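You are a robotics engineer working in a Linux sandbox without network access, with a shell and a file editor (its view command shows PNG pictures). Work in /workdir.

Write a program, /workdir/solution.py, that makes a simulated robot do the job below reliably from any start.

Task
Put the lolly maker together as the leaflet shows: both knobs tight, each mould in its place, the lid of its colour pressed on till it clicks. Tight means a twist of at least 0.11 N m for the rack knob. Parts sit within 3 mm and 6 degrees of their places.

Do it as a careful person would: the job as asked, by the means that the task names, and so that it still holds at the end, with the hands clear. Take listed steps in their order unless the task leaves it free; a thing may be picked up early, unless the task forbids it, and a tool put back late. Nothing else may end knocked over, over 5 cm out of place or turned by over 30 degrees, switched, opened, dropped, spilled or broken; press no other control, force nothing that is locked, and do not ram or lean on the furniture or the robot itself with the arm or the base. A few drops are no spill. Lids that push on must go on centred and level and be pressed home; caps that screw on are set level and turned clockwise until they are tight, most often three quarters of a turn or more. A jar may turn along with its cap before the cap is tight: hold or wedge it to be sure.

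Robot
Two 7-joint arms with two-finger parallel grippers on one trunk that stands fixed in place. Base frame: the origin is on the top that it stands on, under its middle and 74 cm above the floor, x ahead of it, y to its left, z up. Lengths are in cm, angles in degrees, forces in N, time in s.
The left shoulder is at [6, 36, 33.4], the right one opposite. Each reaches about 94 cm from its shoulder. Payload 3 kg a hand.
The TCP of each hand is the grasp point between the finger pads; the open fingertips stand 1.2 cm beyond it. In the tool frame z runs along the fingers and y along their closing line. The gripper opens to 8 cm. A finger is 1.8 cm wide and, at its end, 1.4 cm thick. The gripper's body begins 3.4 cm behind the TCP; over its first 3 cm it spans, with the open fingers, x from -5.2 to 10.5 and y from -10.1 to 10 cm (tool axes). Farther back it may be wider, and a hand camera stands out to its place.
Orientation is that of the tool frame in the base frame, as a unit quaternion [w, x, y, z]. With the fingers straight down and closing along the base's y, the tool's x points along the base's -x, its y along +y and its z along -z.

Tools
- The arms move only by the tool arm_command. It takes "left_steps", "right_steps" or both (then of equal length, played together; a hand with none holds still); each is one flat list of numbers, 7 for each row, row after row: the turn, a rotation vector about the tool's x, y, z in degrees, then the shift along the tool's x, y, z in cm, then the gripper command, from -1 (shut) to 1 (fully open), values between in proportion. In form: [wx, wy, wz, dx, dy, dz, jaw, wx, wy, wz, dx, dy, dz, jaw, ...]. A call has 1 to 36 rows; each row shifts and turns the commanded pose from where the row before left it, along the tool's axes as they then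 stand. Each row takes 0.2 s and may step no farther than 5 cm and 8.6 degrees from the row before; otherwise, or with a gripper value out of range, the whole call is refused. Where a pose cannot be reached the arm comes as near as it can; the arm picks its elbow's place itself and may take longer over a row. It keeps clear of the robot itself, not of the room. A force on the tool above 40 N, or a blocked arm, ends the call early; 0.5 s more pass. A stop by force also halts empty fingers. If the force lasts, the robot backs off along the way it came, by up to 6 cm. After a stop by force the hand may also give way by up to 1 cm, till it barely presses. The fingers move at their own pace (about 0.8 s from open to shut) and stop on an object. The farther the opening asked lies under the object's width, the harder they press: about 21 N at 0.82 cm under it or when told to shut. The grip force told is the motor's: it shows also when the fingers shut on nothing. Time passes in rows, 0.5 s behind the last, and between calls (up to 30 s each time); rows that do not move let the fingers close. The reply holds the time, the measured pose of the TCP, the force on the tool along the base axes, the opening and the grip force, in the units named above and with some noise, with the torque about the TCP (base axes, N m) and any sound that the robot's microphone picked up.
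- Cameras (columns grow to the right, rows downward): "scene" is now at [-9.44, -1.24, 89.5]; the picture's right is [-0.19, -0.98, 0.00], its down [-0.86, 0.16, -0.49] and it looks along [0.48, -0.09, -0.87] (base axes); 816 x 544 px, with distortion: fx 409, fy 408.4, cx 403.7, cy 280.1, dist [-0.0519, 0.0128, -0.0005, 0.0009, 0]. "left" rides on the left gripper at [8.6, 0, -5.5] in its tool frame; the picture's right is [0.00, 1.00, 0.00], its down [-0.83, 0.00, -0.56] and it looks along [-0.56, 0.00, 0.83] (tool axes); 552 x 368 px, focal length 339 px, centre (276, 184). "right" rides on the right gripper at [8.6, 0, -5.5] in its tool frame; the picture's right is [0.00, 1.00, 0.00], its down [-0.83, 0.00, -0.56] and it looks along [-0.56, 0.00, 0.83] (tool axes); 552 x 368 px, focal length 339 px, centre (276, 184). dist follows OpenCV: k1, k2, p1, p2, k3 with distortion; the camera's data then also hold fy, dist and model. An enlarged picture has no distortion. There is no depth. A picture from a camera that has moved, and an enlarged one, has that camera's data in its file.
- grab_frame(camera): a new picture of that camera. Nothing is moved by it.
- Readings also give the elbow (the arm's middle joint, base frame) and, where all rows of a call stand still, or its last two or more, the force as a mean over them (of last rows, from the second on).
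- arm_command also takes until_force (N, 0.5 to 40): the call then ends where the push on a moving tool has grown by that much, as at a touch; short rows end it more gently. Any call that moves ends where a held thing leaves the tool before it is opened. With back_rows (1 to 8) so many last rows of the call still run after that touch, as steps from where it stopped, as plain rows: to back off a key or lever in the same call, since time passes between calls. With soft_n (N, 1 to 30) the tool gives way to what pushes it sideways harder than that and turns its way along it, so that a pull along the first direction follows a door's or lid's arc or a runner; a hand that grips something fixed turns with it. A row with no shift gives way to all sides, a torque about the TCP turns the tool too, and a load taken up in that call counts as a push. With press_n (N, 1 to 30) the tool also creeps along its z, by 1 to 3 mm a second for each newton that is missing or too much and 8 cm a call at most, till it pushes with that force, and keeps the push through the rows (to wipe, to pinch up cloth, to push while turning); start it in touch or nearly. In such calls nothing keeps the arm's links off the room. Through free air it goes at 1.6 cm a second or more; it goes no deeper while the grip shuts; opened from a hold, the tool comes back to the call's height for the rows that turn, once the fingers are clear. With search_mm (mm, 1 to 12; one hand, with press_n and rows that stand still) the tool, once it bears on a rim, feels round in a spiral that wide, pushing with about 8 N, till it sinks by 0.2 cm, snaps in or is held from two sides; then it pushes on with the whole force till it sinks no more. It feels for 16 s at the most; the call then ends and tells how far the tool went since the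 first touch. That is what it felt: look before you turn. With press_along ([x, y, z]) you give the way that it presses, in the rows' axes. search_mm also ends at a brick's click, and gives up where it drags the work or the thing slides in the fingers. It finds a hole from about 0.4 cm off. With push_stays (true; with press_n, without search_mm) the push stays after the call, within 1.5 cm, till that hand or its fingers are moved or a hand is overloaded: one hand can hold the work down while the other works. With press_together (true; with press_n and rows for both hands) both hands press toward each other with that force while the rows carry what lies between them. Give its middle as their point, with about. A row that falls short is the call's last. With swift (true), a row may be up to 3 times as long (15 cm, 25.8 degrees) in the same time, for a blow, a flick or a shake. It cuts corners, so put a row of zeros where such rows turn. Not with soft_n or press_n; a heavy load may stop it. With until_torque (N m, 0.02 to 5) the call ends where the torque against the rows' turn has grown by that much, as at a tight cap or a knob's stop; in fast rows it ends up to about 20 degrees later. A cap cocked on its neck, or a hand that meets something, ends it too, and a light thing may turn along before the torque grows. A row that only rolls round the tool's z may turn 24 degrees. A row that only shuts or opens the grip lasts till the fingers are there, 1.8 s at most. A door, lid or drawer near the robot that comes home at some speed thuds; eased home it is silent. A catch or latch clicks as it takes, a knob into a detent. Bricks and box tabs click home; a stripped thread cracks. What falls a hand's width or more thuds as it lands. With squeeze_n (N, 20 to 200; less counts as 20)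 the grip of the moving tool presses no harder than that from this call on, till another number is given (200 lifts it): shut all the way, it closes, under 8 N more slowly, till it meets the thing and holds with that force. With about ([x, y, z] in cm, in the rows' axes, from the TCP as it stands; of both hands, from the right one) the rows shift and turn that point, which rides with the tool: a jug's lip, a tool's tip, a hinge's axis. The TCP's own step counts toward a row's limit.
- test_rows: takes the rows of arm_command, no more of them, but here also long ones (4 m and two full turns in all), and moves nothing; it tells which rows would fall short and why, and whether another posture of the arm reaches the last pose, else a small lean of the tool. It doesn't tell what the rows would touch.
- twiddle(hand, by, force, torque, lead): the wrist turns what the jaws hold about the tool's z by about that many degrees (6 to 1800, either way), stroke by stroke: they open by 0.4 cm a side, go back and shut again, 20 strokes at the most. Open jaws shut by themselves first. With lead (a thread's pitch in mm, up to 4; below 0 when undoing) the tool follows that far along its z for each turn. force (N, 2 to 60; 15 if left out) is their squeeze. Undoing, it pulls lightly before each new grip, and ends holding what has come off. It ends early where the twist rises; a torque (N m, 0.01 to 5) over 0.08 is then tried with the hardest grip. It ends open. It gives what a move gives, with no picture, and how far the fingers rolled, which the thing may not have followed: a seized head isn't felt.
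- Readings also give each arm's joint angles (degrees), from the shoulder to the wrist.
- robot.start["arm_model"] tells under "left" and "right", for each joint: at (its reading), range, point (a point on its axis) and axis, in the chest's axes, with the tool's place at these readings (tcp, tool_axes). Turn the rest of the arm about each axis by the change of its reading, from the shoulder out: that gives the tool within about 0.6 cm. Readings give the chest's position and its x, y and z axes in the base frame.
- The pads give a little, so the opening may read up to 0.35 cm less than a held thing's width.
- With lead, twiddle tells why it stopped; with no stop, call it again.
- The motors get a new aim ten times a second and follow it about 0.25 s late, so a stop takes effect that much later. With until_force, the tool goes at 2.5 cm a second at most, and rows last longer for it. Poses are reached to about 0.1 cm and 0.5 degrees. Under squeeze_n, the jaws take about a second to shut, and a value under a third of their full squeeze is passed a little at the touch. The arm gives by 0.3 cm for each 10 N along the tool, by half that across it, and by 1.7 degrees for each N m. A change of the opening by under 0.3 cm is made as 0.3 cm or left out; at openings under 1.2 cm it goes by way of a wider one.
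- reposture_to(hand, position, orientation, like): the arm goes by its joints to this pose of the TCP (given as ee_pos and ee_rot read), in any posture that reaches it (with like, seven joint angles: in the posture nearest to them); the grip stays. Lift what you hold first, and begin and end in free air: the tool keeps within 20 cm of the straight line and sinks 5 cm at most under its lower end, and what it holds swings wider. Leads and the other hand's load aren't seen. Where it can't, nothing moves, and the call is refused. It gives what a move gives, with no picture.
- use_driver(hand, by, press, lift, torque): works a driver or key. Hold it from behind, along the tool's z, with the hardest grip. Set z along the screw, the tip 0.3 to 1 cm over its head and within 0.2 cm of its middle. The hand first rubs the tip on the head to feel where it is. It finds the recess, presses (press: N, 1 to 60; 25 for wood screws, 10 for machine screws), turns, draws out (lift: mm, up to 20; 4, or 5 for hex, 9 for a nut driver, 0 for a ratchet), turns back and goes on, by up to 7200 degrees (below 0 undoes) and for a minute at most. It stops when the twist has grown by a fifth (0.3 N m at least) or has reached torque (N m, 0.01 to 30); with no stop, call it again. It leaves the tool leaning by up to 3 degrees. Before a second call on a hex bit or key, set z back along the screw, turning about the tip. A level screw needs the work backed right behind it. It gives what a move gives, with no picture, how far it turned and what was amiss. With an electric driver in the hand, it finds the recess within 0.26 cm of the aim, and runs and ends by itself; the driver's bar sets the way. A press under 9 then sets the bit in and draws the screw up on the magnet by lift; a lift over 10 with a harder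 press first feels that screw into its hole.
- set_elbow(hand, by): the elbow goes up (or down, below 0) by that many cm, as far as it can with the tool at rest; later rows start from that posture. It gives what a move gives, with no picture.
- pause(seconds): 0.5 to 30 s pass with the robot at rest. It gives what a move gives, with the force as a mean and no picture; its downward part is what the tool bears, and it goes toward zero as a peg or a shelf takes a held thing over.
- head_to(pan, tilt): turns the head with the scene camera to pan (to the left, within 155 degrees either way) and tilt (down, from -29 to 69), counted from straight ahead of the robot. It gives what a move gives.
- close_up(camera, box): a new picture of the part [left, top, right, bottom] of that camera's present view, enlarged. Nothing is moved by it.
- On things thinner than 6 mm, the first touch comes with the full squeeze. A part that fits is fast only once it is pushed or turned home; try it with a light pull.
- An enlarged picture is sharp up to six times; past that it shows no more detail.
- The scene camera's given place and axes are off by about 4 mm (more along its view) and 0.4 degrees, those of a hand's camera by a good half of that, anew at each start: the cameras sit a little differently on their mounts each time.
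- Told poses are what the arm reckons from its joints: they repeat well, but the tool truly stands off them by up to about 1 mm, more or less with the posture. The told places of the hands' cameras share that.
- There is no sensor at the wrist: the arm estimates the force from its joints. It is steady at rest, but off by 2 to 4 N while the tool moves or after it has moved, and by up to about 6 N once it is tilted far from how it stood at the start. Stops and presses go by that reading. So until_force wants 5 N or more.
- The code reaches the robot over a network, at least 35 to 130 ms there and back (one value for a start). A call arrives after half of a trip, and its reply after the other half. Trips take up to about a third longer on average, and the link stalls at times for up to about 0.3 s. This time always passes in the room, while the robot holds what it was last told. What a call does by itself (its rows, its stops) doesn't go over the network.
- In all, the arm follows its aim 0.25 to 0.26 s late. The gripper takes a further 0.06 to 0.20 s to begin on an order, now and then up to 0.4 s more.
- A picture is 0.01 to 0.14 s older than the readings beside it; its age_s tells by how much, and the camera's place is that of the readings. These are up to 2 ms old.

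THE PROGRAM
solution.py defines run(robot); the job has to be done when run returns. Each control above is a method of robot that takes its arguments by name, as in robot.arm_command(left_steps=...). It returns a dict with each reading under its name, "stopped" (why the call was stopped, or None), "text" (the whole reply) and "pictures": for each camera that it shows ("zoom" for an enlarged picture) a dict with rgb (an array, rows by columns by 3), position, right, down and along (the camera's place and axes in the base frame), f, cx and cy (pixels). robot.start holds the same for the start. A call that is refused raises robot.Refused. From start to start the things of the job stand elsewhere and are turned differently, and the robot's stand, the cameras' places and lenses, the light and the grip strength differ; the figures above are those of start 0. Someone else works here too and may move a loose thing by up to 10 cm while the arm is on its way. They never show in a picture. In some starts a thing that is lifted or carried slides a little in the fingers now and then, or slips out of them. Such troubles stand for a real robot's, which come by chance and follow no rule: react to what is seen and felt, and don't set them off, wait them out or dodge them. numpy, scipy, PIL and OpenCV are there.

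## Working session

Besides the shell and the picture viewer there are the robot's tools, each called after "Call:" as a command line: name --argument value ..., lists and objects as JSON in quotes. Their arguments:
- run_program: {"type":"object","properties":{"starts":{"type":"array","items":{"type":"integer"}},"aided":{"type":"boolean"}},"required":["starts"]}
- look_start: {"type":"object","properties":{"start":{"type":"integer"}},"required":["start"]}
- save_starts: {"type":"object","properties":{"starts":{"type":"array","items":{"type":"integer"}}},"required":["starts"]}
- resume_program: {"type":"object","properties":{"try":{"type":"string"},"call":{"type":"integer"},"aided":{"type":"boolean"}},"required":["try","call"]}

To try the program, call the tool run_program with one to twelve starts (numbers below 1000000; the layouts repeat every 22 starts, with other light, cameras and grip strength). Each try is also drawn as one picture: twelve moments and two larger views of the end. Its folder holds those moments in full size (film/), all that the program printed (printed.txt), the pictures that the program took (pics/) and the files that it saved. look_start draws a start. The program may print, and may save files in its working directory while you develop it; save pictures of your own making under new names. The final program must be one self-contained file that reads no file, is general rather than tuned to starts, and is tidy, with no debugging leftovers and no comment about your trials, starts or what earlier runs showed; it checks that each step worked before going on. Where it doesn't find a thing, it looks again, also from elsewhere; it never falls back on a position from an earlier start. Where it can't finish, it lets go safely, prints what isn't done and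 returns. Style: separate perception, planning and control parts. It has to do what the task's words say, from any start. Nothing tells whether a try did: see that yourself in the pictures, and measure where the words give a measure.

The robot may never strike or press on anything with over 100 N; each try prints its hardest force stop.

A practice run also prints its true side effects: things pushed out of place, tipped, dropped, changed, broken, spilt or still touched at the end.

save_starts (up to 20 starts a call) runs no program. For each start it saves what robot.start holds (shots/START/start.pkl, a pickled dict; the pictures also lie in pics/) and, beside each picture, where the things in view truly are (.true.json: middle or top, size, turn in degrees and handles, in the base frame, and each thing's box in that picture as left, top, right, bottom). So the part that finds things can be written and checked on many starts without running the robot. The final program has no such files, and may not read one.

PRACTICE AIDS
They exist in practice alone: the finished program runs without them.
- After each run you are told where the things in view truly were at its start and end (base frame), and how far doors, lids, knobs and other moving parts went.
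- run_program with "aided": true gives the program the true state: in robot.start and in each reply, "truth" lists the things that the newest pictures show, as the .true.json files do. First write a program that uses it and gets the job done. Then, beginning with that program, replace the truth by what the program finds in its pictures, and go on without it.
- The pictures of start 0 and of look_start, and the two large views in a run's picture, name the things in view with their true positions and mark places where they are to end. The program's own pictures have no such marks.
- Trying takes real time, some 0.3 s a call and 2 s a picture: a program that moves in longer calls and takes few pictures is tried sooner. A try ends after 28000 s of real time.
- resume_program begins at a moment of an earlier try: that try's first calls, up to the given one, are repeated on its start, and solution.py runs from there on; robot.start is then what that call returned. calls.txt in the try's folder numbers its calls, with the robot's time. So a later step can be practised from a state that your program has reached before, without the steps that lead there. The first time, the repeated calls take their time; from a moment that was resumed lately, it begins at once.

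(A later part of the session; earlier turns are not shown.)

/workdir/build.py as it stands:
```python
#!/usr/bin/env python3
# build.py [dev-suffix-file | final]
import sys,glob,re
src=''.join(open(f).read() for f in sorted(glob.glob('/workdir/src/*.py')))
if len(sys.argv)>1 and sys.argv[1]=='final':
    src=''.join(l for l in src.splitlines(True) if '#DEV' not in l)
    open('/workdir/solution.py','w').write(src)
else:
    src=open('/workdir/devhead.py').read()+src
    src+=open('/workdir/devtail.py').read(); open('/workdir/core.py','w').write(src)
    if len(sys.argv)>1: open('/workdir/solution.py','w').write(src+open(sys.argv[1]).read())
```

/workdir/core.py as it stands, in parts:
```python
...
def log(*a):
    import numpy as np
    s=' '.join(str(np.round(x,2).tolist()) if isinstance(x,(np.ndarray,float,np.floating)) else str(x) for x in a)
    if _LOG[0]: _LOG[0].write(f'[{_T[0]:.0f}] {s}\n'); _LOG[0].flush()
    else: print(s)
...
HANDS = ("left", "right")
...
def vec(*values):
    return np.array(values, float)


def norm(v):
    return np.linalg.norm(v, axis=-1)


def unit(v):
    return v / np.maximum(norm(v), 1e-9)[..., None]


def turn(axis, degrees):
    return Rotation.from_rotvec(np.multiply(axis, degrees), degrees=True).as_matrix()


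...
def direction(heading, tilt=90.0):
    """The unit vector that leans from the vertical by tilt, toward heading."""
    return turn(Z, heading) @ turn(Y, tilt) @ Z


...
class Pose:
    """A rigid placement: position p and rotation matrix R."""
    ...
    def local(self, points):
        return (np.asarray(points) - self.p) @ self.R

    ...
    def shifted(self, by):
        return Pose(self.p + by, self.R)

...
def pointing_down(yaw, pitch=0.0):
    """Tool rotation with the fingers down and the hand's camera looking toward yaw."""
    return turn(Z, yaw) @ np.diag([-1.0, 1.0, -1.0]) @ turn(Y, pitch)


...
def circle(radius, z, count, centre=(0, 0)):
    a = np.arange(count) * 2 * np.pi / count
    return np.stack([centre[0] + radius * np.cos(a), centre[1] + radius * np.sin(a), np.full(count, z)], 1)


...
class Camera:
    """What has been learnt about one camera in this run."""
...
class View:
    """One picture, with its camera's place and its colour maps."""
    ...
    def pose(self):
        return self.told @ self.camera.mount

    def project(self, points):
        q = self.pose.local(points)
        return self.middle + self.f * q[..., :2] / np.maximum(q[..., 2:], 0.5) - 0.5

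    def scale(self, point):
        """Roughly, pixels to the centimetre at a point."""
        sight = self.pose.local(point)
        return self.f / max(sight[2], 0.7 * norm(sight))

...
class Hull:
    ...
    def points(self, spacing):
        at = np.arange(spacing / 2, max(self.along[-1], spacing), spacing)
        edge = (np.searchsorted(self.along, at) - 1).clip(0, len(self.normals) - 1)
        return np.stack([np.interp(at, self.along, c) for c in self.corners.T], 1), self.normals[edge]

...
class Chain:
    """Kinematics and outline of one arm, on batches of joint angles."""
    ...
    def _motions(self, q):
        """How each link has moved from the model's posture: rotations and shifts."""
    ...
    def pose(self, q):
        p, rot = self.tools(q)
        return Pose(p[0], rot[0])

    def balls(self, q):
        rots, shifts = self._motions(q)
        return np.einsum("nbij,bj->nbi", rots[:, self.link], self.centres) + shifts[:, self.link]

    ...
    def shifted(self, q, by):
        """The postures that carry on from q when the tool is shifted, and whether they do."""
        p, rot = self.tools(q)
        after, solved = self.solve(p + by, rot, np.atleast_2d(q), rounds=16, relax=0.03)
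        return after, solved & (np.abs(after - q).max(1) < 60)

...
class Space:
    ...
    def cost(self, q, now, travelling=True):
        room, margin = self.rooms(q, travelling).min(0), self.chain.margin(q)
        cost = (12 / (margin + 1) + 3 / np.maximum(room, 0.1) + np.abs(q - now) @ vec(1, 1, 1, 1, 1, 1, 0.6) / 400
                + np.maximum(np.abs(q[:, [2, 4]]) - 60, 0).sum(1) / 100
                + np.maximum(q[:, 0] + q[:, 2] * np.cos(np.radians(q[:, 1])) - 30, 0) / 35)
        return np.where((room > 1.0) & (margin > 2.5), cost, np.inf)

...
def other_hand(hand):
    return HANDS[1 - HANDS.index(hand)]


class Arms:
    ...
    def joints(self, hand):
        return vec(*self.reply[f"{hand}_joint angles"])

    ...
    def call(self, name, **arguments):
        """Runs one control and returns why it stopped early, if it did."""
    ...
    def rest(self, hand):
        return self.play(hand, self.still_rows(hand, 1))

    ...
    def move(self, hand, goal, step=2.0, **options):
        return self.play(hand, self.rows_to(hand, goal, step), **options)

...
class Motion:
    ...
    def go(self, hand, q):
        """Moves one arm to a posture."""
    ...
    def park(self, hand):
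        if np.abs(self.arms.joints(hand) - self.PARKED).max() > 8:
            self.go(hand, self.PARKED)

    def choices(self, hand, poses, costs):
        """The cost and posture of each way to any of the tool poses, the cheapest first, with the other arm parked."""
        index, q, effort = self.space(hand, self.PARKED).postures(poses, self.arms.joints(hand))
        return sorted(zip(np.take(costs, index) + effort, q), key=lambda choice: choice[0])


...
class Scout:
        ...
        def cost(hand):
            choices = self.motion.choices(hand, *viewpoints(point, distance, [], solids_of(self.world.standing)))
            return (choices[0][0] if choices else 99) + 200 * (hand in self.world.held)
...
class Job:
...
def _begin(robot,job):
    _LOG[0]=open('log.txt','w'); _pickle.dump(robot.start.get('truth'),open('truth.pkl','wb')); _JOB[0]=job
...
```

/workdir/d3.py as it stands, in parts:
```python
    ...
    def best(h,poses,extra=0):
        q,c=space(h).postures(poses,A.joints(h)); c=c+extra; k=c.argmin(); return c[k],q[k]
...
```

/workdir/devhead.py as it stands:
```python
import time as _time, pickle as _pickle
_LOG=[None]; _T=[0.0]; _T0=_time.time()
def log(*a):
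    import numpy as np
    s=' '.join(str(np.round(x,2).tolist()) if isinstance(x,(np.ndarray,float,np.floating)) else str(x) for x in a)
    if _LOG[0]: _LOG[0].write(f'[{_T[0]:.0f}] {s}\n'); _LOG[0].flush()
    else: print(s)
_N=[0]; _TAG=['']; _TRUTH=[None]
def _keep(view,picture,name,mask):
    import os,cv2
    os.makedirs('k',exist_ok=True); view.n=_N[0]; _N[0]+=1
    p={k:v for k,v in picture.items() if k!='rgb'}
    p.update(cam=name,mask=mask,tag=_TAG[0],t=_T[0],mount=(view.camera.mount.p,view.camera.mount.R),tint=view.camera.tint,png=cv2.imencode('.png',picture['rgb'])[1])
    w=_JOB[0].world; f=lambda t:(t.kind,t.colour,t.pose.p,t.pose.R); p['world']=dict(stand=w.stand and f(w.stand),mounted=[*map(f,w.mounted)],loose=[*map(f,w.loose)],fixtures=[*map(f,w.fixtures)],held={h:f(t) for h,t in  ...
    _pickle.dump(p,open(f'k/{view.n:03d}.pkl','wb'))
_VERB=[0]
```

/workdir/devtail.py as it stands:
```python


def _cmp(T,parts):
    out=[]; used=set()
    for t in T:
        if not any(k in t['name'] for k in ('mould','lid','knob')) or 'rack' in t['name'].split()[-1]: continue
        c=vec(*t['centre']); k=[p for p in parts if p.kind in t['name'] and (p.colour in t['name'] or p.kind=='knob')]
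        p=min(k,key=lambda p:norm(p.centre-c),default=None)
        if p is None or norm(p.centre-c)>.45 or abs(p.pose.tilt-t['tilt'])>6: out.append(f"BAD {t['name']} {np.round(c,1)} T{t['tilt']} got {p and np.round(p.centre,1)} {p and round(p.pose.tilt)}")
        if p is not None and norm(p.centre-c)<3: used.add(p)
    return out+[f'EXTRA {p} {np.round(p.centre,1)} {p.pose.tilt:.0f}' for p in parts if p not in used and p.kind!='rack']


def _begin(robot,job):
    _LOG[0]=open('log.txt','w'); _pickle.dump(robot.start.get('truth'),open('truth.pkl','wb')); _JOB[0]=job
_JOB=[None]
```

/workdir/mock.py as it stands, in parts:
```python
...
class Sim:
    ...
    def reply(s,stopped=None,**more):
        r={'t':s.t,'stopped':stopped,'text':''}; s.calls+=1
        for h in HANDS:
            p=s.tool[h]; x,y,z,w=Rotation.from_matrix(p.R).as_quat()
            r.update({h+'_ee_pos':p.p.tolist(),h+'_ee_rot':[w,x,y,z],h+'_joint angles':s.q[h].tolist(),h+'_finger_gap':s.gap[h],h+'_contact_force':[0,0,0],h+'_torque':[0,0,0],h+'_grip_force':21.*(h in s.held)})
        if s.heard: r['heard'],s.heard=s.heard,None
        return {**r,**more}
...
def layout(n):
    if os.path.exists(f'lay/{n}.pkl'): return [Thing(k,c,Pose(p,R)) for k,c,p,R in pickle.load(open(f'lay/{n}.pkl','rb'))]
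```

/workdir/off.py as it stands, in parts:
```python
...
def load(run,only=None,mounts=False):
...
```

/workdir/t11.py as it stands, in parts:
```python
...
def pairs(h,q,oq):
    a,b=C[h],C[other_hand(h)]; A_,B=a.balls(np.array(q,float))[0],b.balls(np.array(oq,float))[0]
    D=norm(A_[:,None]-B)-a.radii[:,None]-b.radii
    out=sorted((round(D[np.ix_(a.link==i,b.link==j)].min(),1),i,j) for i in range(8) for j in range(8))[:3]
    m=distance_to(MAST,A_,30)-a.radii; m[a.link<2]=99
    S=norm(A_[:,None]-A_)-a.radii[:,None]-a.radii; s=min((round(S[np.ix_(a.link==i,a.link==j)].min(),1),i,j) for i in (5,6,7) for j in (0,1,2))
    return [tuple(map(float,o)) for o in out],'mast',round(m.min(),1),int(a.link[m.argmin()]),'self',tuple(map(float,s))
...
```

```bash
cd /workdir && cat > d5.py <<'EOF'


def run(robot):
    import json
    job = Job(robot); _begin(robot, job); A, M, W = job.arms, job.motion, job.world
    W.ceiling = 27.0
    rng = np.random.default_rng(int(abs(A.pose("left").p).sum() * 1000)); out = open("probes.txt", "w"); C = A.chains
    def clear(h, q, oq):
        a, b = C[h], C[other_hand(h)]
        return (norm(a.balls(q)[0][:, None] - b.balls(oq)[0]) - a.radii[:, None] - b.radii).min()
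    def rot():
        return turn(direction(rng.uniform(0, 360)), rng.choice([0, 0, 20, 45])) @ pointing_down(rng.uniform(0, 360))
    def goto(h, poses, least):
        ch = [q for c, q in M.choices(h, poses, np.zeros(len(poses))) if clear(h, q, A.joints(other_hand(h))) > least]
        if not ch: return False
        M.go(h, ch[rng.integers(min(len(ch), 6))]); return True
    while A.reply["t"] < 520:
        try:
            h = HANDS[rng.integers(2)]; o = other_hand(h)
            M.park(h); kind = rng.choice(["park", "mid", "mid", "mid", "mid", "own", "mast"])
            if kind == "mid":
                if not goto(o, [Pose((rng.uniform(35, 60), rng.uniform(-12, 12), rng.uniform(31, 38)), rot()) for _ in range(4)], 12): continue
            else:
                M.park(o)
            for _ in range(4):
                B = C[h if kind == "own" else o].balls(A.joints(h if kind == "own" else o))[0]; L = C[o].link
                pool = B[L >= 4] if kind == "mid" else B[L <= 2] if kind != "mast" else np.array([[-3, 0, 40.0], [-5, 0, 55.0]])
                tgt = pool[rng.integers(len(pool))].copy(); tgt[2] = max(tgt[2] - rng.uniform(0, 25), 31)
                poses = [Pose(tgt + 34 * direction(rng.uniform(0, 360)), rot()) for _ in range(14)]
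                if not goto(h, [p for p in poses if p.p[0] > 12] or poses, 13): continue
                s = A.pose(h); way = unit(tgt - s.p); why = None
                for leg in range(3):
                    st = A.move(h, Pose(A.pose(h).p + 11 * way, s.R), 1.4)
                    why = next((v for k, v in A.reply.items() if "out of reach" in k), None)
                    if why or st: break
                if why and "meet" in why:
                    for _ in range(2):
                        A.move(h, Pose(A.pose(h).p + 1.2 * way, s.R), 0.3)
                    why = next((v for k, v in A.reply.items() if "out of reach" in k), why)
                    A.rest(h); q, e = A.joints(h), A.pose(h); rec = dict(h=h, kind=str(kind), q=q.tolist(), oq=A.joints(o).tolist(), why=why)
                    A.move(h, e.shifted(-9 * way), 3.0); x, y, z, w = Rotation.from_matrix(e.R).as_quat().tolist()
                    for back in (0, 0.5, 1, 2, 3, 4, 6):
                        try:
                            A.call("reposture_to", hand=h, position=(e.p - back * way).tolist(), orientation=[w, x, y, z], like=q.tolist())
                            rec.update(back=back, rq=A.joints(h).tolist()); break
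                        except Trouble:
                            pass
                    out.write(json.dumps(rec) + "\n"); out.flush()
                A.move(h, s, 3.0)
        except Trouble as t:
            log("T", t); A.rest("left")
            if "arrive" in str(t) or "no way" in str(t):
                for hh in HANDS: A.move(hh, A.pose(hh).shifted(vec(2, 6 if hh == "left" else -6, 2)), 2.0)
EOF
./build.py d5.py && cat > _m.py <<'EOF'
import core,mock,os
from core import *
exec(open('d5.py').read().replace('< 520','< 120'),core.__dict__)
S=mock.Sim(0,mock.layout(0),0,0); os.makedirs('mk/p',exist_ok=True); os.chdir('mk/p'); core.run(S); print(S.t)
EOF
timeout 500 python _m.py; tail -5 mk/p/log.txt | cut -c1-160
```

```text
175.35999999999925
[124] SIM collision hand other hand -0.15 [44.73, 0.3, 34.74]
```

Call:
run_program --starts '[0,1,2,3,4,5]'

```text
start 0: the program ran to its end; ended at 571 s after 376 calls; force stops 3, the hardest at 62 N; side effects: none; picture: runs/025_start0/film.png
truly, at the start (base frame, cm): lolly stand middle [46.5, 0.4, 3.0], turned 40.0 degrees; mould rack middle [22.3, -17.3, 2.2], turned 45.0 degrees; red lolly mould middle [28.1, -24.9, 4.1], turned 45.0 degrees; yellow lolly mould middle [47.3, -14.2, 3.3], turned 116.0 degrees; green lolly mould middle [31.0, -35.1, 4.1], turned 155.0 degrees; green lolly mould middle [18.2, -7.6, 3.3], turned -63.0 degrees; red lolly mould middle [29.1, -42.7, 1.5], turned 43.0 degrees; yellow lolly mould middle [55.4, -11.6, 3.3], turned 75.0 degrees; rack knob middle [78.0, 12.1, 1.6], turned 1.0 degrees; rack knob middle [80.3, 17.8, 1.6], turned 35.0 degrees; red lolly lid middle [70.6, 22.3, 5.5], turned 47.0 degrees; yellow lolly lid middle [71.3, 1.1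, 2.3], turned 147.0 degrees; green lolly lid middle [70.2, 32.9, 5.5], turned 47.0 degrees; green lolly lid middle [77.0, 33.0, 3.1], turned -106.0 degrees; red lolly lid middle [65.1, 27.3, 5.5], turned 47.0 degrees; yellow lolly lid middle [75.7, 27.8, 5.5], turned 47.0 degrees
truly, at the end (base frame, cm): lolly stand middle [46.5, 0.4, 3.0], turned 40.0 degrees; mould rack middle [22.3, -17.3, 2.2], turned 45.0 degrees; red lolly mould middle [28.1, -24.9, 4.1], turned 45.0 degrees; yellow lolly mould middle [47.3, -14.2, 3.3], turned 116.0 degrees; green lolly mould middle [31.0, -35.1, 4.1], turned 155.0 degrees; green lolly mould middle [18.2, -7.6, 3.3], turned -63.0 degrees; red lolly mould middle [29.1, -42.7, 1.5], turned 43.0 degrees; yellow lolly mould middle [55.4, -11.6, 3.3], turned 75.0 degrees; rack knob middle [78.0, 12.1, 1.6], turned 1.0 degrees; rack knob middle [80.3, 17.8, 1.6], turned 35.0 degrees; red lolly lid middle [70.6, 22.3, 5.5], turned 47.0 degrees; yellow lolly lid middle [71.3, 1.1, 2.3], turned 147.0 degrees; green lolly lid middle [70.2, 32.9, 5.5], turned 47.0 degrees; green lolly lid middle [77.0, 33.0, 3.1], turned -106.0 degrees; red lolly lid middle [65.1, 27.3, 5.5], turned 47.0 degrees; yellow lolly lid middle [75.7, 27.8, 5.5], turned 47.0 degrees

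start 1: the program ran to its end; ended at 560 s after 364 calls; force stops 5, the hardest at 56 N; side effects: none; picture: runs/025_start1/film.png
truly, at the start (base frame, cm): lolly stand middle [45.8, 3.1, 3.0], turned 54.0 degrees; mould rack middle [20.9, -16.0, 2.2], turned 46.0 degrees; red lolly mould middle [26.9, -23.4, 4.1], turned 46.0 degrees; yellow lolly mould middle [34.9, -26.2, 4.1], turned -125.0 degrees; green lolly mould middle [32.5, -37.0, 3.3], turned 146.0 degrees; green lolly mould middle [60.1, 0.1, 3.3], turned -100.0 degrees; red lolly mould middle [52.3, -17.5, 3.3], turned 140.0 degrees; yellow lolly mould middle [45.3, -20.7, 3.3], turned 8.0 degrees; rack knob middle [54.0, 29.0, 0.8], turned 47.0 degrees; rack knob middle [77.3, 10.5, 1.6], turned 119.0 degrees; red lolly lid middle [71.4, 22.6, 5.5], turned 45.0 degrees; yellow lolly lid middle [62.3, 34.6, 2.2], turned -39.0 degrees; green lolly lid middle [71.4, 33.2, 5.5], turned 45.0 degrees; green lolly lid middle [82.0, 39.4, 2.3], turned 51.0 degrees; red lolly lid middle [66.1, 27.9, 5.5], turned 45.0 degrees; yellow lolly lid middle [76.7, 27.9, 5.5], turned 45.0 degrees
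truly, at the end (base frame, cm): lolly stand middle [45.8, 3.1, 3.0], turned 54.0 degrees; mould rack middle [20.9, -16.0, 2.2], turned 46.0 degrees; red lolly mould middle [26.9, -23.4, 4.1], turned 46.0 degrees; yellow lolly mould middle [34.9, -26.2, 4.1], turned -125.0 degrees; green lolly mould middle [32.5, -37.0, 3.3], turned 146.0 degrees; green lolly mould middle [60.1, 0.1, 3.3], turned -100.0 degrees; red lolly mould middle [52.3, -17.5, 3.3], turned 140.0 degrees; yellow lolly mould middle [45.3, -20.7, 3.3], turned 8.0 degrees; rack knob middle [54.0, 29.0, 0.8], turned 47.0 degrees; rack knob middle [77.3, 10.5, 1.6], turned 119.0 degrees; red lolly lid middle [71.4, 22.6, 5.5], turned 45.0 degrees; yellow lolly lid middle [62.3, 34.6, 2.2], turned -39.0 degrees; green lolly lid middle [71.4, 33.2, 5.5], turned 45.0 degrees; green lolly lid middle [82.0, 39.4, 2.3], turned 51.0 degrees; red lolly lid middle [66.1, 27.9, 5.5], turned 45.0 degrees; yellow lolly lid middle [76.7, 27.9, 5.5], turned 45.0 degrees

start 2: the program ran to its end; ended at 539 s after 335 calls; force stops 0; side effects: none; picture: runs/025_start2/film.png
truly, at the start (base frame, cm): lolly stand middle [45.2, 3.9, 3.0], turned 34.0 degrees; mould rack middle [22.3, -17.3, 2.2], turned 45.0 degrees; red lolly mould middle [28.1, -24.9, 4.1], turned 45.0 degrees; yellow lolly mould middle [59.6, -8.8, 3.3], turned -144.0 degrees; green lolly mould middle [43.4, -28.9, 3.3], turned 129.0 degrees; green lolly mould middle [37.5, -15.5, 4.1], turned -124.0 degrees; red lolly mould middle [24.9, -44.4, 3.3], turned 114.0 degrees; yellow lolly mould middle [49.6, -11.2, 3.3], turned -157.0 degrees; rack knob middle [70.3, 14.9, 1.6], turned 39.0 degrees; rack knob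 middle [86.8, 16.9, 0.8], turned -155.0 degrees; red lolly lid middle [71.4, 22.6, 5.5], turned 45.0 degrees; yellow lolly lid middle [56.8, 32.6, 2.3], turned 136.0 degrees; green lolly lid middle [71.4, 33.2, 5.5], turned 45.0 degrees; green lolly lid middle [66.0, 38.2, 2.2], turned -122.0 degrees; red lolly lid middle [66.1, 27.9, 5.5], turned 45.0 degrees; yellow lolly lid middle [76.7, 27.9, 5.5], turned 45.0 degrees
truly, at the end (base frame, cm): lolly stand middle [45.2, 3.9, 3.0], turned 34.0 degrees; mould rack middle [22.3, -17.3, 2.2], turned 45.0 degrees; red lolly mould middle [28.1, -24.9, 4.1], turned 45.0 degrees; green lolly mould middle [43.4, -28.9, 3.3], turned 129.0 degrees; green lolly mould middle [37.5, -15.5, 4.1], turned -124.0 degrees; yellow lolly mould middle [49.6, -11.2, 3.3], turned -157.0 degrees; rack knob middle [70.3, 14.9, 1.6], turned 39.0 degrees; rack knob middle [86.8, 16.9, 0.8], turned -155.0 degrees; red lolly lid middle [71.4, 22.6, 5.5], turned 45.0 degrees; yellow lolly lid middle [56.8, 32.6, 2.3], turned 136.0 degrees; green lolly lid middle [71.4, 33.2, 5.5], turned 45.0 degrees; green lolly lid middle [66.0, 38.2, 2.2], turned -122.0 degrees; red lolly lid middle [66.1, 27.9, 5.5], turned 45.0 degrees; yellow lolly lid middle [76.7, 27.9, 5.5], turned 45.0 degrees

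start 3: the program ran to its end; ended at 571 s after 340 calls; force stops 5, the hardest at 53 N; side effects: none; picture: runs/025_start3/film.png
truly, at the start (base frame, cm): lolly stand middle [45.2, 4.8, 3.0], turned 57.0 degrees; mould rack middle [21.1, -19.1, 2.2], turned 44.0 degrees; red lolly mould middle [26.8, -26.7, 4.1], turned 44.0 degrees; yellow lolly mould middle [60.6, 2.4, 3.3], turned 13.0 degrees; green lolly mould middle [10.7, -14.1, 3.3], turned 139.0 degrees; green lolly mould middle [22.0, -4.5, 3.3], turned -125.0 degrees; red lolly mould middle [22.3, -36.5, 4.1], turned -171.0 degrees; yellow lolly mould middle [50.6, -15.2, 3.3], turned -46.0 degrees; rack knob middle [87.0, 24.4, 1.6], turned 104.0 degrees; rack knob middle [72.6, 6.1, 1.6], turned -116.0 degrees; red lolly lid middle [71.6, 16.5, 3.1], turned -130.0 degrees; yellow lolly lid middle [66.4, 12.0, 3.1], turned -42.0 degrees; green lolly lid middle [71.8, 32.4, 5.5], turned 42.0 degrees; green lolly lid middle [62.9, 39.3, 2.3], turned 92.0 degrees; red lolly lid middle [66.2, 27.4, 5.5], turned 42.0 degrees; yellow lolly lid middle [81.1, 24.0, 3.1], turned -46.0 degrees
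truly, at the end (base frame, cm): lolly stand middle [45.2, 4.8, 3.0], turned 57.0 degrees; mould rack middle [21.1, -19.1, 2.2], turned 44.0 degrees; red lolly mould middle [26.8, -26.7, 4.1], turned 44.0 degrees; yellow lolly mould middle [60.6, 2.4, 3.3], turned 13.0 degrees; green lolly mould middle [10.7, -14.1, 3.3], turned 139.0 degrees; green lolly mould middle [22.0, -4.5, 3.3], turned -125.0 degrees; red lolly mould middle [22.3, -36.5, 4.1], turned -171.0 degrees; yellow lolly mould middle [50.6, -15.2, 3.3], turned -46.0 degrees; rack knob middle [87.0, 24.4, 1.6], turned 104.0 degrees; rack knob middle [72.6, 6.1, 1.6], turned -116.0 degrees; red lolly lid middle [71.6, 16.5, 3.1], turned -130.0 degrees; yellow lolly lid middle [66.4, 12.0, 3.1], turned -42.0 degrees; green lolly lid middle [71.8, 32.4, 5.5], turned 42.0 degrees; green lolly lid middle [62.9, 39.3, 2.3], turned 92.0 degrees; red lolly lid middle [66.2, 27.4, 5.5], turned 42.0 degrees; yellow lolly lid middle [81.1, 24.0, 3.1], turned -46.0 degrees

start 4: the program ran to its end; ended at 590 s after 365 calls; force stops 4, the hardest at 57 N; side effects: none; picture: runs/025_start4/film.png
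truly, at the start (base frame, cm): lolly stand middle [42.9, 5.9, 3.0], turned 36.0 degrees; mould rack middle [22.5, -16.4, 2.2], turned 44.0 degrees; red lolly mould middle [28.3, -24.0, 4.1], turned 44.0 degrees; yellow lolly mould middle [56.7, 0.2, 3.3], turned -33.0 degrees; green lolly mould middle [19.3, -42.2, 1.5], turned 78.0 degrees; green lolly mould middle [35.5, -26.1, 4.1], turned 44.0 degrees; red lolly mould middle [54.6, -17.1, 3.3], turned 46.0 degrees; yellow lolly mould middle [40.4, -20.3, 4.1], turned -9.0 degrees; rack knob middle [76.8, 8.6, 1.2], turned 148.0 degrees; rack knob middle [86.4, 32.6, 0.8], turned -24.0 degrees; red lolly lid middle [71.2, 14.7, 3.1], turned -152.0 degrees; yellow lolly lid middle [80.7, 23.8, 3.0], turned 146.0 degrees; green lolly lid middle [71.4, 33.2, 5.5], turned 45.0 degrees; green lolly lid middle [70.0, 42.4, 2.3], turned -36.0 degrees; red lolly lid middle [66.1, 27.9, 5.5], turned 45.0 degrees; yellow lolly lid middle [76.7, 27.9, 5.5], turned 45.0 degrees
truly, at the end (base frame, cm): lolly stand middle [42.9, 5.9, 3.0], turned 36.0 degrees; mould rack middle [22.5, -16.4, 2.2], turned 44.0 degrees; red lolly mould middle [28.3, -24.0, 4.1], turned 44.0 degrees; yellow lolly mould middle [56.7, 0.2, 3.3], turned -33.0 degrees; green lolly mould middle [19.3, -42.2, 1.5], turned 78.0 degrees; green lolly mould middle [35.5, -26.1, 4.1], turned 44.0 degrees; red lolly mould middle [54.6, -17.1, 3.3], turned 46.0 degrees; yellow lolly mould middle [40.4, -20.3, 4.1], turned -9.0 degrees; rack knob middle [76.8, 8.6, 1.2], turned 148.0 degrees; rack knob middle [86.4, 32.6, 0.8], turned -24.0 degrees; red lolly lid middle [71.2, 14.7, 3.1], turned -152.0 degrees; yellow lolly lid middle [80.7, 23.8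, 3.0], turned 146.0 degrees; green lolly lid middle [71.4, 33.2, 5.5], turned 45.0 degrees; green lolly lid middle [70.0, 42.4, 2.3], turned -36.0 degrees; red lolly lid middle [66.1, 27.9, 5.5], turned 45.0 degrees; yellow lolly lid middle [76.7, 27.9, 5.5], turned 45.0 degrees

start 5: the program ran to its end; ended at 610 s after 360 calls; force stops 5, the hardest at 55 N; side effects: none; picture: runs/025_start5/film.png
truly, at the start (base frame, cm): lolly stand middle [44.1, 1.1, 3.0], turned 45.0 degrees; mould rack middle [22.3, -17.3, 2.2], turned 45.0 degrees; red lolly mould middle [28.1, -24.9, 4.1], turned 45.0 degrees; yellow lolly mould middle [58.9, -8.6, 3.3], turned 178.0 degrees; green lolly mould middle [23.4, -41.1, 3.3], turned -85.0 degrees; green lolly mould middle [46.8, -16.5, 3.3], turned 168.0 degrees; red lolly mould middle [25.0, -32.6, 4.1], turned -69.0 degrees; yellow lolly mould middle [22.8, -2.4, 3.3], turned 111.0 degrees; rack knob middle [79.9, 11.5, 1.1], turned 107.0 degrees; rack knob middle [73.3, 6.3, 1.6], turned 68.0 degrees; red lolly lid middle [71.4, 22.6, 5.5], turned 45.0 degrees; yellow lolly lid middle [67.9, -3.8, 2.3], turned -78.0 degrees; green lolly lid middle [71.4, 33.2, 5.5], turned 45.0 degrees; green lolly lid middle [66.1, 49.2, 2.3], turned -127.0 degrees; red lolly lid middle [66.1, 27.9, 5.5], turned 45.0 degrees; yellow lolly lid middle [76.7, 27.9, 5.5], turned 45.0 degrees
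truly, at the end (base frame, cm): lolly stand middle [44.1, 1.1, 3.0], turned 45.0 degrees; mould rack middle [22.3, -17.3, 2.2], turned 45.0 degrees; red lolly mould middle [28.1, -24.9, 4.1], turned 45.0 degrees; yellow lolly mould middle [58.9, -8.6, 3.3], turned 178.0 degrees; green lolly mould middle [23.4, -41.1, 3.3], turned -85.0 degrees; green lolly mould middle [46.8, -16.5, 3.3], turned 168.0 degrees; red lolly mould middle [25.0, -32.6, 4.1], turned -69.0 degrees; yellow lolly mould middle [22.8, -2.4, 3.3], turned 111.0 degrees; rack knob middle [79.9, 11.5, 1.1], turned 107.0 degrees; rack knob middle [73.3, 6.3, 1.6], turned 68.0 degrees; red lolly lid middle [71.4, 22.6, 5.5], turned 45.0 degrees; yellow lolly lid middle [67.9, -3.8, 2.3], turned -78.0 degrees; green lolly lid middle [71.4, 33.2, 5.5], turned 45.0 degrees; green lolly lid middle [66.1, 49.2, 2.3], turned -127.0 degrees; red lolly lid middle [66.1, 27.9, 5.5], turned 45.0 degrees; yellow lolly lid middle [76.7, 27.9, 5.5], turned 45.0 degrees
```

```bash
cd /workdir; cat runs/025_start*/probes.txt | wc -l; grep -h "passed its limit" runs/025_start*/log.txt | cut -c1-110 | head -8; cat > t12.py <<'EOF'
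from t11 import *
import json
R=[json.loads(l) for f in sorted(glob.glob('runs/025_start*/probes.txt')) for l in open(f)]
if __name__=='__main__':
  for r in sorted(R,key=lambda r:(r['why'].split(': ')[1][:30],r['kind'])):
    p=pairs(r['h'],r['q'],r['oq']); print(r['kind'][:3],r['why'].split('meet ')[1].split(';')[0][:14],' '.join(f'{a:.1f}:{int(i)}{int(j)}' for a,i,j in p[0]),'m',p[2],p[3],'s',p[5][0],f'{int(p[5][1])}{int(p[5][2])}','b',r.get('back'))
EOF
python t12.py
```

```text
140
[533]     arm_command STOP stopped in row 5 (left hand): the force on the tool passed its limit at 49 N (the r
[548]     arm_command STOP stopped in row 5 (left hand): the force on the tool passed its limit at 51 N (the r
[562]     arm_command STOP stopped in row 8 (right hand): the force on the tool passed its limit at 62 N (the 
[123]     arm_command STOP stopped in row 7 (left hand): the force on the tool passed its limit at 56 N (the r
[140]     arm_command STOP stopped in row 6 (left hand): the force on the tool passed its limit at 45 N (the r
[314]     arm_command STOP stopped in row 2 (left hand): the force on the tool passed its limit at 52 N (the r
[440]     arm_command STOP stopped in row 8 (right hand): the force on the tool passed its limit at 50 N (the 
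[489]     arm_command STOP stopped in row 8 (left hand): the force on the tool passed its limit at 47 N (the r
mid the other arm -1.3:77 3.1:67 7.5:57 m 23.2 2 s 13.6 51 b 3
mid the other arm 5.8:75 10.9:77 11.3:74 m 15.8 5 s 18.6 52 b 0
mid the other arm -1.4:74 1.6:75 3.5:73 m 7.7 3 s 21.2 52 b 0.5
mid the other arm -0.9:77 1.8:67 7.1:66 m 23.2 2 s 20.0 52 b 2
mid the other arm -1.1:77 2.7:67 6.3:66 m 21.5 3 s 14.8 52 b 2
mid the other arm -1.9:77 0.2:67 5.0:66 m 23.2 2 s 17.5 52 b 2
mid the other arm -1.2:77 0.8:66 1.1:67 m 23.2 2 s 17.2 52 b 2
mid the other arm -0.5:77 -0.4:67 -0.2:66 m 23.2 2 s 20.2 52 b 1
mid the other arm -0.8:77 4.3:67 4.3:76 m 23.2 2 s 22.3 52 b 0.5
mid the other arm 2.9:77 5.9:57 6.4:67 m 15.2 3 s 17.3 52 b 0
mid the other arm -1.4:77 -0.9:75 0.7:67 m 16.7 3 s 12.1 52 b 6
mid the other arm -1.8:77 2.1:66 3.3:76 m 23.2 2 s 14.3 52 b 2
mid the other arm -0.5:76 -0.2:77 7.3:67 m 23.2 2 s 19.7 52 b 2
mid the other arm -2.1:77 0.1:67 4.0:66 m 23.2 2 s 21.9 52 b 3
mid the other arm 0.4:75 5.4:77 5.9:76 m 19.2 4 s 19.1 52 b 0.5
mid the other arm -0.2:75 0.8:65 1.3:77 m 20.0 7 s 18.0 52 b 0.5
mid the other arm 2.0:77 5.7:67 6.3:57 m -1.7 3 s 17.2 52 b 0.5
mid the other arm -3.2:77 0.0:67 0.2:66 m 23.2 2 s 22.1 52 b 4
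mid the other arm 0.7:75 5.5:77 6.6:76 m 23.2 2 s 16.1 52 b 0
mid the other arm -1.6:76 -1.4:77 1.1:66 m 23.2 2 s 19.8 52 b 2
mid the other arm 0.2:65 0.3:77 3.9:67 m 23.2 2 s 16.3 52 b 0.5
mid the other arm -2.0:77 2.1:67 4.5:76 m 23.2 2 s 21.8 52 b 3
mid the other arm 0.4:75 6.2:77 7.8:74 m 3.6 3 s 19.9 52 b 0
mid the other arm -1.7:77 1.5:76 3.5:67 m 23.2 2 s 18.1 52 b 2
mid the other arm 1.6:77 4.1:76 4.8:75 m 5.8 3 s 16.5 52 b 0.5
mid the other arm -0.7:77 2.2:76 3.1:67 m 23.2 2 s 18.5 52 b 3
mid the other arm -1.2:77 4.0:76 7.0:67 m 16.2 5 s 15.6 52 b 0
mid the other arm -2.5:77 1.3:76 2.1:66 m 23.2 2 s 17.7 52 b 2
mid the other arm -0.7:77 0.6:67 0.7:56 m 23.2 2 s 19.3 52 b 1
mid the other arm 1.1:77 4.7:66 5.3:76 m 14.3 4 s 16.1 52 b 0.5
mid the other arm 6.8:77 7.3:76 7.5:66 m 23.2 2 s 20.5 52 b 0.5
mid the other arm 0.9:77 4.1:76 6.1:66 m 23.2 2 s 22.0 52 b 0.5
mid the other arm -0.8:66 -0.5:77 0.5:76 m 23.2 2 s 21.0 52 b 0
mid the other arm -2.1:77 2.7:67 5.6:56 m 17.9 3 s 19.0 52 b 3
mid the other arm 0.1:65 5.4:77 8.1:67 m 23.2 2 s 14.6 52 b 0
mid the other arm 0.3:65 0.8:77 5.6:67 m 23.2 2 s 15.8 52 b 0
mid the other arm 3.3:77 4.4:67 6.3:57 m 23.2 2 s 22.4 52 b 0.5
mid the other arm 0.6:75 7.3:65 8.4:76 m 17.2 5 s 17.9 52 b 0
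mid the other arm 0.3:74 4.0:75 7.7:64 m 4.4 5 s 21.6 52 b 0
mid the other arm 3.3:75 3.4:74 9.5:76 m 15.8 3 s 22.6 52 b 0.5
mid the other arm 4.6:77 6.4:65 8.7:67 m 20.1 7 s 13.7 52 b 0
mid the other arm -1.2:77 -0.2:67 4.2:66 m 23.2 2 s 18.9 52 b 2
mid the other arm 6.3:65 6.3:66 6.5:75 m 23.2 2 s 20.6 52 b 0.5
mid the other arm -0.5:75 4.0:65 4.9:76 m 14.2 7 s 19.7 52 b 0
mid the other arm -1.4:77 -0.3:76 0.7:65 m 20.4 4 s 17.7 52 b 2
mid the other arm -2.0:77 1.4:66 1.8:76 m 23.2 2 s 19.6 52 b 2
mid the other arm -1.9:77 2.5:76 5.1:66 m 23.2 2 s 21.2 52 b 2
mid the other arm -0.8:76 0.8:77 2.1:65 m 23.2 2 s 19.9 52 b 0.5
mid the other arm -0.7:67 0.2:77 4.2:57 m 23.2 2 s 13.3 52 b 2
mid the other arm -1.4:77 4.4:67 4.7:76 m 23.2 2 s 18.9 52 b 3
mid the other arm -2.4:77 0.1:67 3.3:65 m 23.2 2 s 21.6 52 b 3
mid the other arm -0.8:77 0.4:65 2.4:75 m 23.2 2 s 21.0 52 b 0.5
mid the other arm -0.1:75 1.4:74 5.0:64 m 18.1 7 s 17.8 52 b 0.5
mid the other arm -0.5:77 0.6:67 1.3:65 m 23.2 2 s 20.1 52 b 2
mid the other arm -0.9:77 -0.1:66 0.0:67 m 23.2 2 s 20.9 52 b 1
mid the other arm 0.0:75 3.7:65 5.4:77 m 23.2 2 s 15.4 52 b 0.5
mid the other arm -0.4:75 4.0:65 7.7:55 m 22.3 7 s 20.9 52 b 0
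mid the other arm -2.0:77 1.9:76 4.6:66 m 23.2 2 s 19.1 52 b 0.5
mid the other arm 0.2:75 2.0:77 4.6:76 m 5.9 4 s 13.4 52 b 0
mid the other arm -3.6:77 -0.9:67 2.1:66 m 23.2 2 s 17.1 52 b 1
mid the other arm -1.4:76 4.4:66 4.5:75 m 23.2 2 s 7.1 71 b 0
mid the other arm -0.6:57 0.4:56 0.8:77 m 13.7 3 s 21.8 52 b 0
mid the other arm 6.9:75 6.9:76 10.4:77 m 23.2 2 s 19.3 52 b 0.5
mid the other arm -1.3:77 1.0:76 1.1:57 m 23.2 2 s 18.9 52 b 2
mid the other arm -1.8:77 -0.3:67 0.9:65 m 21.6 3 s 20.1 52 b 0.5
mid the other arm -1.2:73 0.8:74 1.4:75 m 18.2 7 s 21.1 52 b 0
mid the other arm 1.5:76 3.2:75 5.3:77 m 18.9 2 s 22.5 52 b 0.5
mid the other arm 0.9:76 5.3:66 5.4:75 m 20.7 3 s 21.6 52 b 0
mid the other arm -0.9:74 2.4:73 5.7:75 m 3.7 5 s 19.1 52 b 0.5
mid the other arm 0.8:74 1.7:75 10.2:64 m 20.4 7 s 21.2 52 b 0.5
mid the other arm 0.9:77 5.5:65 7.3:76 m 20.5 5 s 15.5 52 b 0.5
par the other arm 2.5:71 6.2:72 7.5:61 m 4.1 5 s 19.2 52 b 0
par the other arm 1.9:71 6.0:52 6.1:72 m 11.3 3 s 22.3 52 b 0
par the other arm 1.0:71 5.6:72 7.3:53 m 10.1 3 s 22.6 52 b 0.5
par the other arm -0.0:63 4.4:72 4.8:73 m 5.6 5 s 22.4 52 b 0
par the other arm 2.3:71 7.4:61 8.2:63 m 11.8 5 s 20.1 52 b 0
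par the other arm -0.1:72 -0.0:63 1.9:73 m 7.6 5 s 22.5 52 b 0
par the other arm 2.9:63 3.2:71 3.4:72 m 2.7 5 s 21.3 52 b 0
par the other arm 2.5:71 7.5:61 8.0:72 m 10.9 4 s 20.6 52 b 0
par the other arm 0.0:71 3.5:72 7.9:70 m 16.0 3 s 23.1 52 b 0.5
par the other arm 1.4:71 5.8:72 8.7:61 m 6.2 3 s 22.1 52 b 0
par the other arm 0.8:72 2.8:63 4.0:71 m 6.6 5 s 20.3 52 b 0
par the other arm 2.3:71 3.1:53 4.1:72 m -3.5 4 s 21.9 52 b 0.5
par the other arm 1.3:71 7.3:72 8.9:61 m 7.4 5 s 19.9 52 b 0.5
par the other arm -0.1:73 1.4:72 4.4:63 m 14.4 4 s 21.2 52 b 0
par the other arm 0.4:72 4.2:71 4.8:73 m 14.0 4 s 21.1 52 b 0
par the other arm 1.5:71 7.2:72 7.4:61 m 9.1 3 s 22.7 52 b 0
par the other arm 1.4:71 8.2:72 9.1:61 m 13.8 4 s 21.7 52 b 0
par the other arm 2.3:71 7.1:61 7.4:72 m 14.5 4 s 21.3 52 b 0
par the other arm 1.4:71 7.4:72 10.7:61 m 11.7 3 s 22.7 52 b 0
par the other arm -0.3:71 5.0:72 8.1:70 m 21.3 3 s 22.7 52 b 0
par the other arm 1.1:71 3.2:72 9.0:61 m 11.3 3 s 22.1 52 b 0.5
par the other arm 1.4:71 7.7:72 10.3:61 m 14.5 4 s 21.1 52 b 0
par the other arm 2.6:71 8.6:72 12.1:61 m 1.8 5 s 17.7 52 b 0
par the other arm 1.6:71 4.4:61 4.9:62 m 8.0 5 s 21.5 52 b 0
par the other arm 2.4:71 7.5:61 8.0:72 m 7.0 5 s 19.9 52 b 0
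par the other arm 3.1:71 6.1:72 8.3:73 m 13.1 4 s 19.1 52 b 0
par the other arm 1.1:71 6.3:72 6.9:61 m 18.2 7 s 21.3 52 b 0
mas the robot's bo 23.2:71 23.7:72 25.8:73 m -4.9 7 s 12.3 52 b 0
mas the robot's bo 18.3:71 20.0:72 23.3:63 m -4.4 7 s 15.1 52 b 0.5
mas the robot's bo 15.2:61 16.2:62 17.0:71 m -3.7 7 s 17.2 71 b 0
mas the robot's bo 16.1:71 19.5:72 23.3:62 m -4.2 7 s 13.9 52 b 0
mas the robot's bo 14.9:72 15.6:71 19.2:73 m -4.2 7 s 17.1 52 b 0.5
mas the robot's bo 19.4:71 21.4:72 24.3:62 m -4.5 7 s 12.8 52 b 0
mas the robot's bo 19.1:71 22.8:72 24.5:62 m -4.1 7 s 14.0 51 b 0.5
mas the robot's bo 15.7:71 17.4:72 20.5:62 m -4.2 7 s 16.4 52 b 0
mas the robot's bo 19.6:71 22.3:72 26.6:70 m -4.4 7 s 9.8 52 b 0
mas the robot's bo 17.3:72 18.5:71 20.7:62 m -4.0 7 s 15.6 52 b 0.5
mas the robot's bo 15.0:73 16.6:72 20.8:63 m -5.1 6 s 20.1 52 b 2
mas the robot's bo 11.3:71 14.6:62 14.7:72 m -3.2 7 s 16.8 71 b 1
mas the robot's bo 12.6:63 15.8:72 17.5:62 m -4.8 7 s 19.8 52 b 0
mas the robot's bo 22.3:63 23.8:72 24.5:62 m -4.3 7 s 17.6 52 b 0
mas the robot's bo 13.9:73 14.1:72 19.7:63 m -5.1 7 s 20.9 52 b 0
mas the robot's bo 19.2:72 20.1:71 24.0:73 m -3.7 7 s 15.5 52 b 0
mas the robot's bo 17.3:72 17.4:73 21.9:71 m -5.2 7 s 19.4 52 b 0.5
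mas the robot's bo 11.2:71 15.4:72 19.5:70 m -4.0 7 s 15.0 52 b 0.5
mas the robot's bo 23.7:72 24.0:71 25.7:73 m -4.8 7 s 12.4 52 b 0
mas the robot's bo 21.7:63 22.3:72 22.5:62 m -4.8 7 s 16.1 52 b 0.5
mas the robot's bo 21.9:73 22.1:72 23.5:63 m -5.3 7 s 18.8 52 b 0.5
mas the robot's bo 27.7:72 29.5:71 32.2:62 m -1.7 7 s 15.5 52 b 0
mas the robot's bo 17.5:71 19.9:72 23.4:62 m -3.8 7 s 12.7 52 b 0.5
mas the robot's bo 16.2:71 19.4:72 24.3:70 m -4.1 7 s 10.5 52 b 0
mas the robot's bo 21.1:72 21.2:73 23.0:62 m -4.9 7 s 19.4 52 b 0
own the robot's bo 37.5:71 40.1:61 40.5:52 m 10.6 5 s -0.2 71 b 0.5
own the robot's bo 46.8:11 51.7:12 52.6:10 m 23.2 2 s 0.0 51 b 0.5
own the robot's bo 31.6:31 34.4:21 36.2:32 m 18.7 2 s -1.2 71 b 0
own the robot's bo 30.9:31 32.2:32 32.6:42 m -1.6 3 s -1.4 71 b 0
own the robot's bo 46.8:11 51.7:12 52.6:10 m 22.8 3 s -1.3 71 b 0.5
own the robot's bo 49.2:11 52.2:71 53.4:01 m 23.2 2 s -0.0 71 b 0
own the robot's bo 46.9:11 51.9:12 52.1:21 m 20.7 3 s -0.8 71 b 0
own the robot's bo 47.1:11 51.9:12 52.8:10 m 23.2 2 s -0.3 71 b 0
own the robot's bo 41.1:71 46.4:72 46.9:11 m 15.7 4 s -1.2 71 b 0
own the robot's bo 46.9:11 51.7:12 52.6:10 m 23.2 2 s -0.9 71 b 0
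own the robot's bo 43.9:42 44.3:71 45.4:41 m 11.4 4 s -1.0 71 b 0
own the robot's bo 47.1:11 51.8:12 52.8:10 m 23.2 2 s 0.4 71 b 0
own the robot's bo 26.5:31 26.9:32 30.2:42 m -3.1 3 s -0.5 71 b 0.5
own the robot's bo 46.8:11 51.7:12 52.6:10 m 23.2 2 s 0.2 71 b 0.5
own the robot's bo 37.5:71 42.8:72 44.0:61 m 17.0 7 s -0.8 71 b 0.5
own the robot's bo 36.6:71 41.9:72 43.7:70 m 18.2 7 s -1.2 71 b 0
par the robot's bo 0.7:72 5.7:73 7.7:71 m 2.1 5 s 19.6 52 b 0.5
```

```bash
cd /workdir && cat > t13.py <<'EOF'
from t12 import *
hq=[25.21,28.36,0.8,129.61,-1.,22.04,-129.54]
S=[(r['h'],vec(*r['q']),vec(*r['oq'])) for r in R if 'other arm' in r['why']]
S+=[('right',vec(-14.2,2.5,62.4,141.1,-15.2,52.5,-172.5),vec(*hq))]+[('left',vec(*q),M.PARKED) for q in ([37.5,66.2,58.7,70.2,-53.8,72.2,-107.2],[34.9,68.8,66.0,69.7,-59.5,76.9,-105.7],[33.4,81.5,84.8,66.3,-79.9,91.1,-95.9])]
def gap(h,q,oq):
    a,b=C[h],C[other_hand(h)]; return (norm(a.balls(q)[0][:,None]-b.balls(oq)[0])-a.radii[:,None]-b.radii).min()
G=np.array([gap(*s) for s in S]); out=G>3.2; print(out.sum(),G[out])
if __name__=='__main__':
  g=np.stack(np.meshgrid(np.arange(-20,20.1,1.5),np.arange(-20,20.1,1.5),np.arange(-45,6,1.5)),-1).reshape(-1,3)
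  for k in (7,6,5,4):
    D=[]
    for h,q,oq in S:
        d=[]
        for hh,a,b in ((h,q,oq),(other_hand(h),oq,q)):
            c=C[hh]; rots,sh=c._motions(a); p=c.tool(g)@rots[0,k].T+sh[0,k]; o=C[other_hand(hh)]
            d.append((norm(p[:,None]-o.balls(b)[0])-o.radii).min(1))
        D.append(np.min(d,0))
    D=np.array(D); best=[]
    for r in (1,2,3,4,6):
        e=np.minimum(D-r,G[:,None]); cost=(np.abs(e[out])).sum(0)+np.maximum(-(D[~out]-r)-1,0).sum(0); i=cost.argmin(); best.append((round(cost[i],1),r,g[i],e[out,i].round(1)))
    print(k,min(best,key=lambda b:b[0]))
  print(C['left'].at,C['left'].tool.local(C['left'].points).round(1),(C['left'].axes@C['left'].tool.R).round(2))
EOF
python t13.py
```

```text
11 [5.82 6.83 3.34 3.33 4.61 6.29 6.87 6.96 8.07 8.17 7.85]
7 (np.float64(39.1), 1, array([-17. ,   4. , -28.5]), array([ 4.6, -1.4,  3.3,  3.3,  4.6,  4.3,  6.9, -1. ,  0.1,  0.5, -0.4]))
6 (np.float64(9.6), 6, array([ 10. ,  -6.5, -21. ]), array([ 0.1,  0.5,  1.1,  0.8, -0.2, -0.7, -0. , -0.2,  1.2,  2. ,  2.1]))
5 (np.float64(8.8), 2, array([ 10. , -12.5, -19.5]), array([ 1.4, -0. ,  0.1,  3.3,  0.3,  0.6,  0.2, -0.4, -0.3,  0.5,  0.6]))
4 (np.float64(28.5), 6, array([ 10. ,  -6.5, -16.5]), array([ 2. , -0.2,  3.3,  3.3, -0.2, -1.3,  4.5,  0.4,  0.6,  2.5,  5.9]))
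[  5.31 -12.8   -0.17 128.27  -0.06  64.58   5.05] [[ 47.9   4.2   2.9]
 [ 47.9   4.2   2.9]
 [ 54.9   4.8 -27.9]
 [ 46.8   4.1 -29.7]
 [  8.8   0.8 -20.7]
 [  8.8   0.8 -20.7]
 [ -0.   -0.  -10. ]] [[-0.   -0.    1.  ]
 [-0.09  1.    0.  ]
 [-0.22 -0.02  0.97]
 [-0.09  1.    0.  ]
 [ 0.9   0.08 -0.43]
 [-0.09  1.   -0.  ]
 [-0.    0.   -1.  ]]
```

```bash
cd /workdir && cat > _t.py <<'EOF'
from t13 import *
ims=[]
for n in (0,7):
    st=pickle.load(open(f'shots/{n}/start.pkl','rb')); v=View(st['pictures']['scene'],Camera('scene',.6)); im=pic(v,1.0).copy()
    for h in HANDS:
        c=Chain(st['arm_model'][h],vec(*st['chest position'])); q=vec(*st[h+'_joint angles']); B=c.balls(q)[0]
        for b,r,l in zip(B,c.radii,c.link):
            if l in(5,6): cv2.circle(im,tuple(int(x) for x in v.project(b)),int(r*v.scale(b)),(255,0,0) if l==5 else (0,0,255),1)
        b=c.points[4]-12.5*c.axes[5]; cv2.circle(im,tuple(int(x) for x in v.project(b)),int(2*v.scale(b)),(0,255,0),2)
    ims.append(im)
cv2.imwrite('v/x.png',np.hstack(ims)[...,::-1])
EOF
python _t.py
```

```text
11 [5.82 6.83 3.34 3.33 4.61 6.29 6.87 6.96 8.07 8.17 7.85]
```

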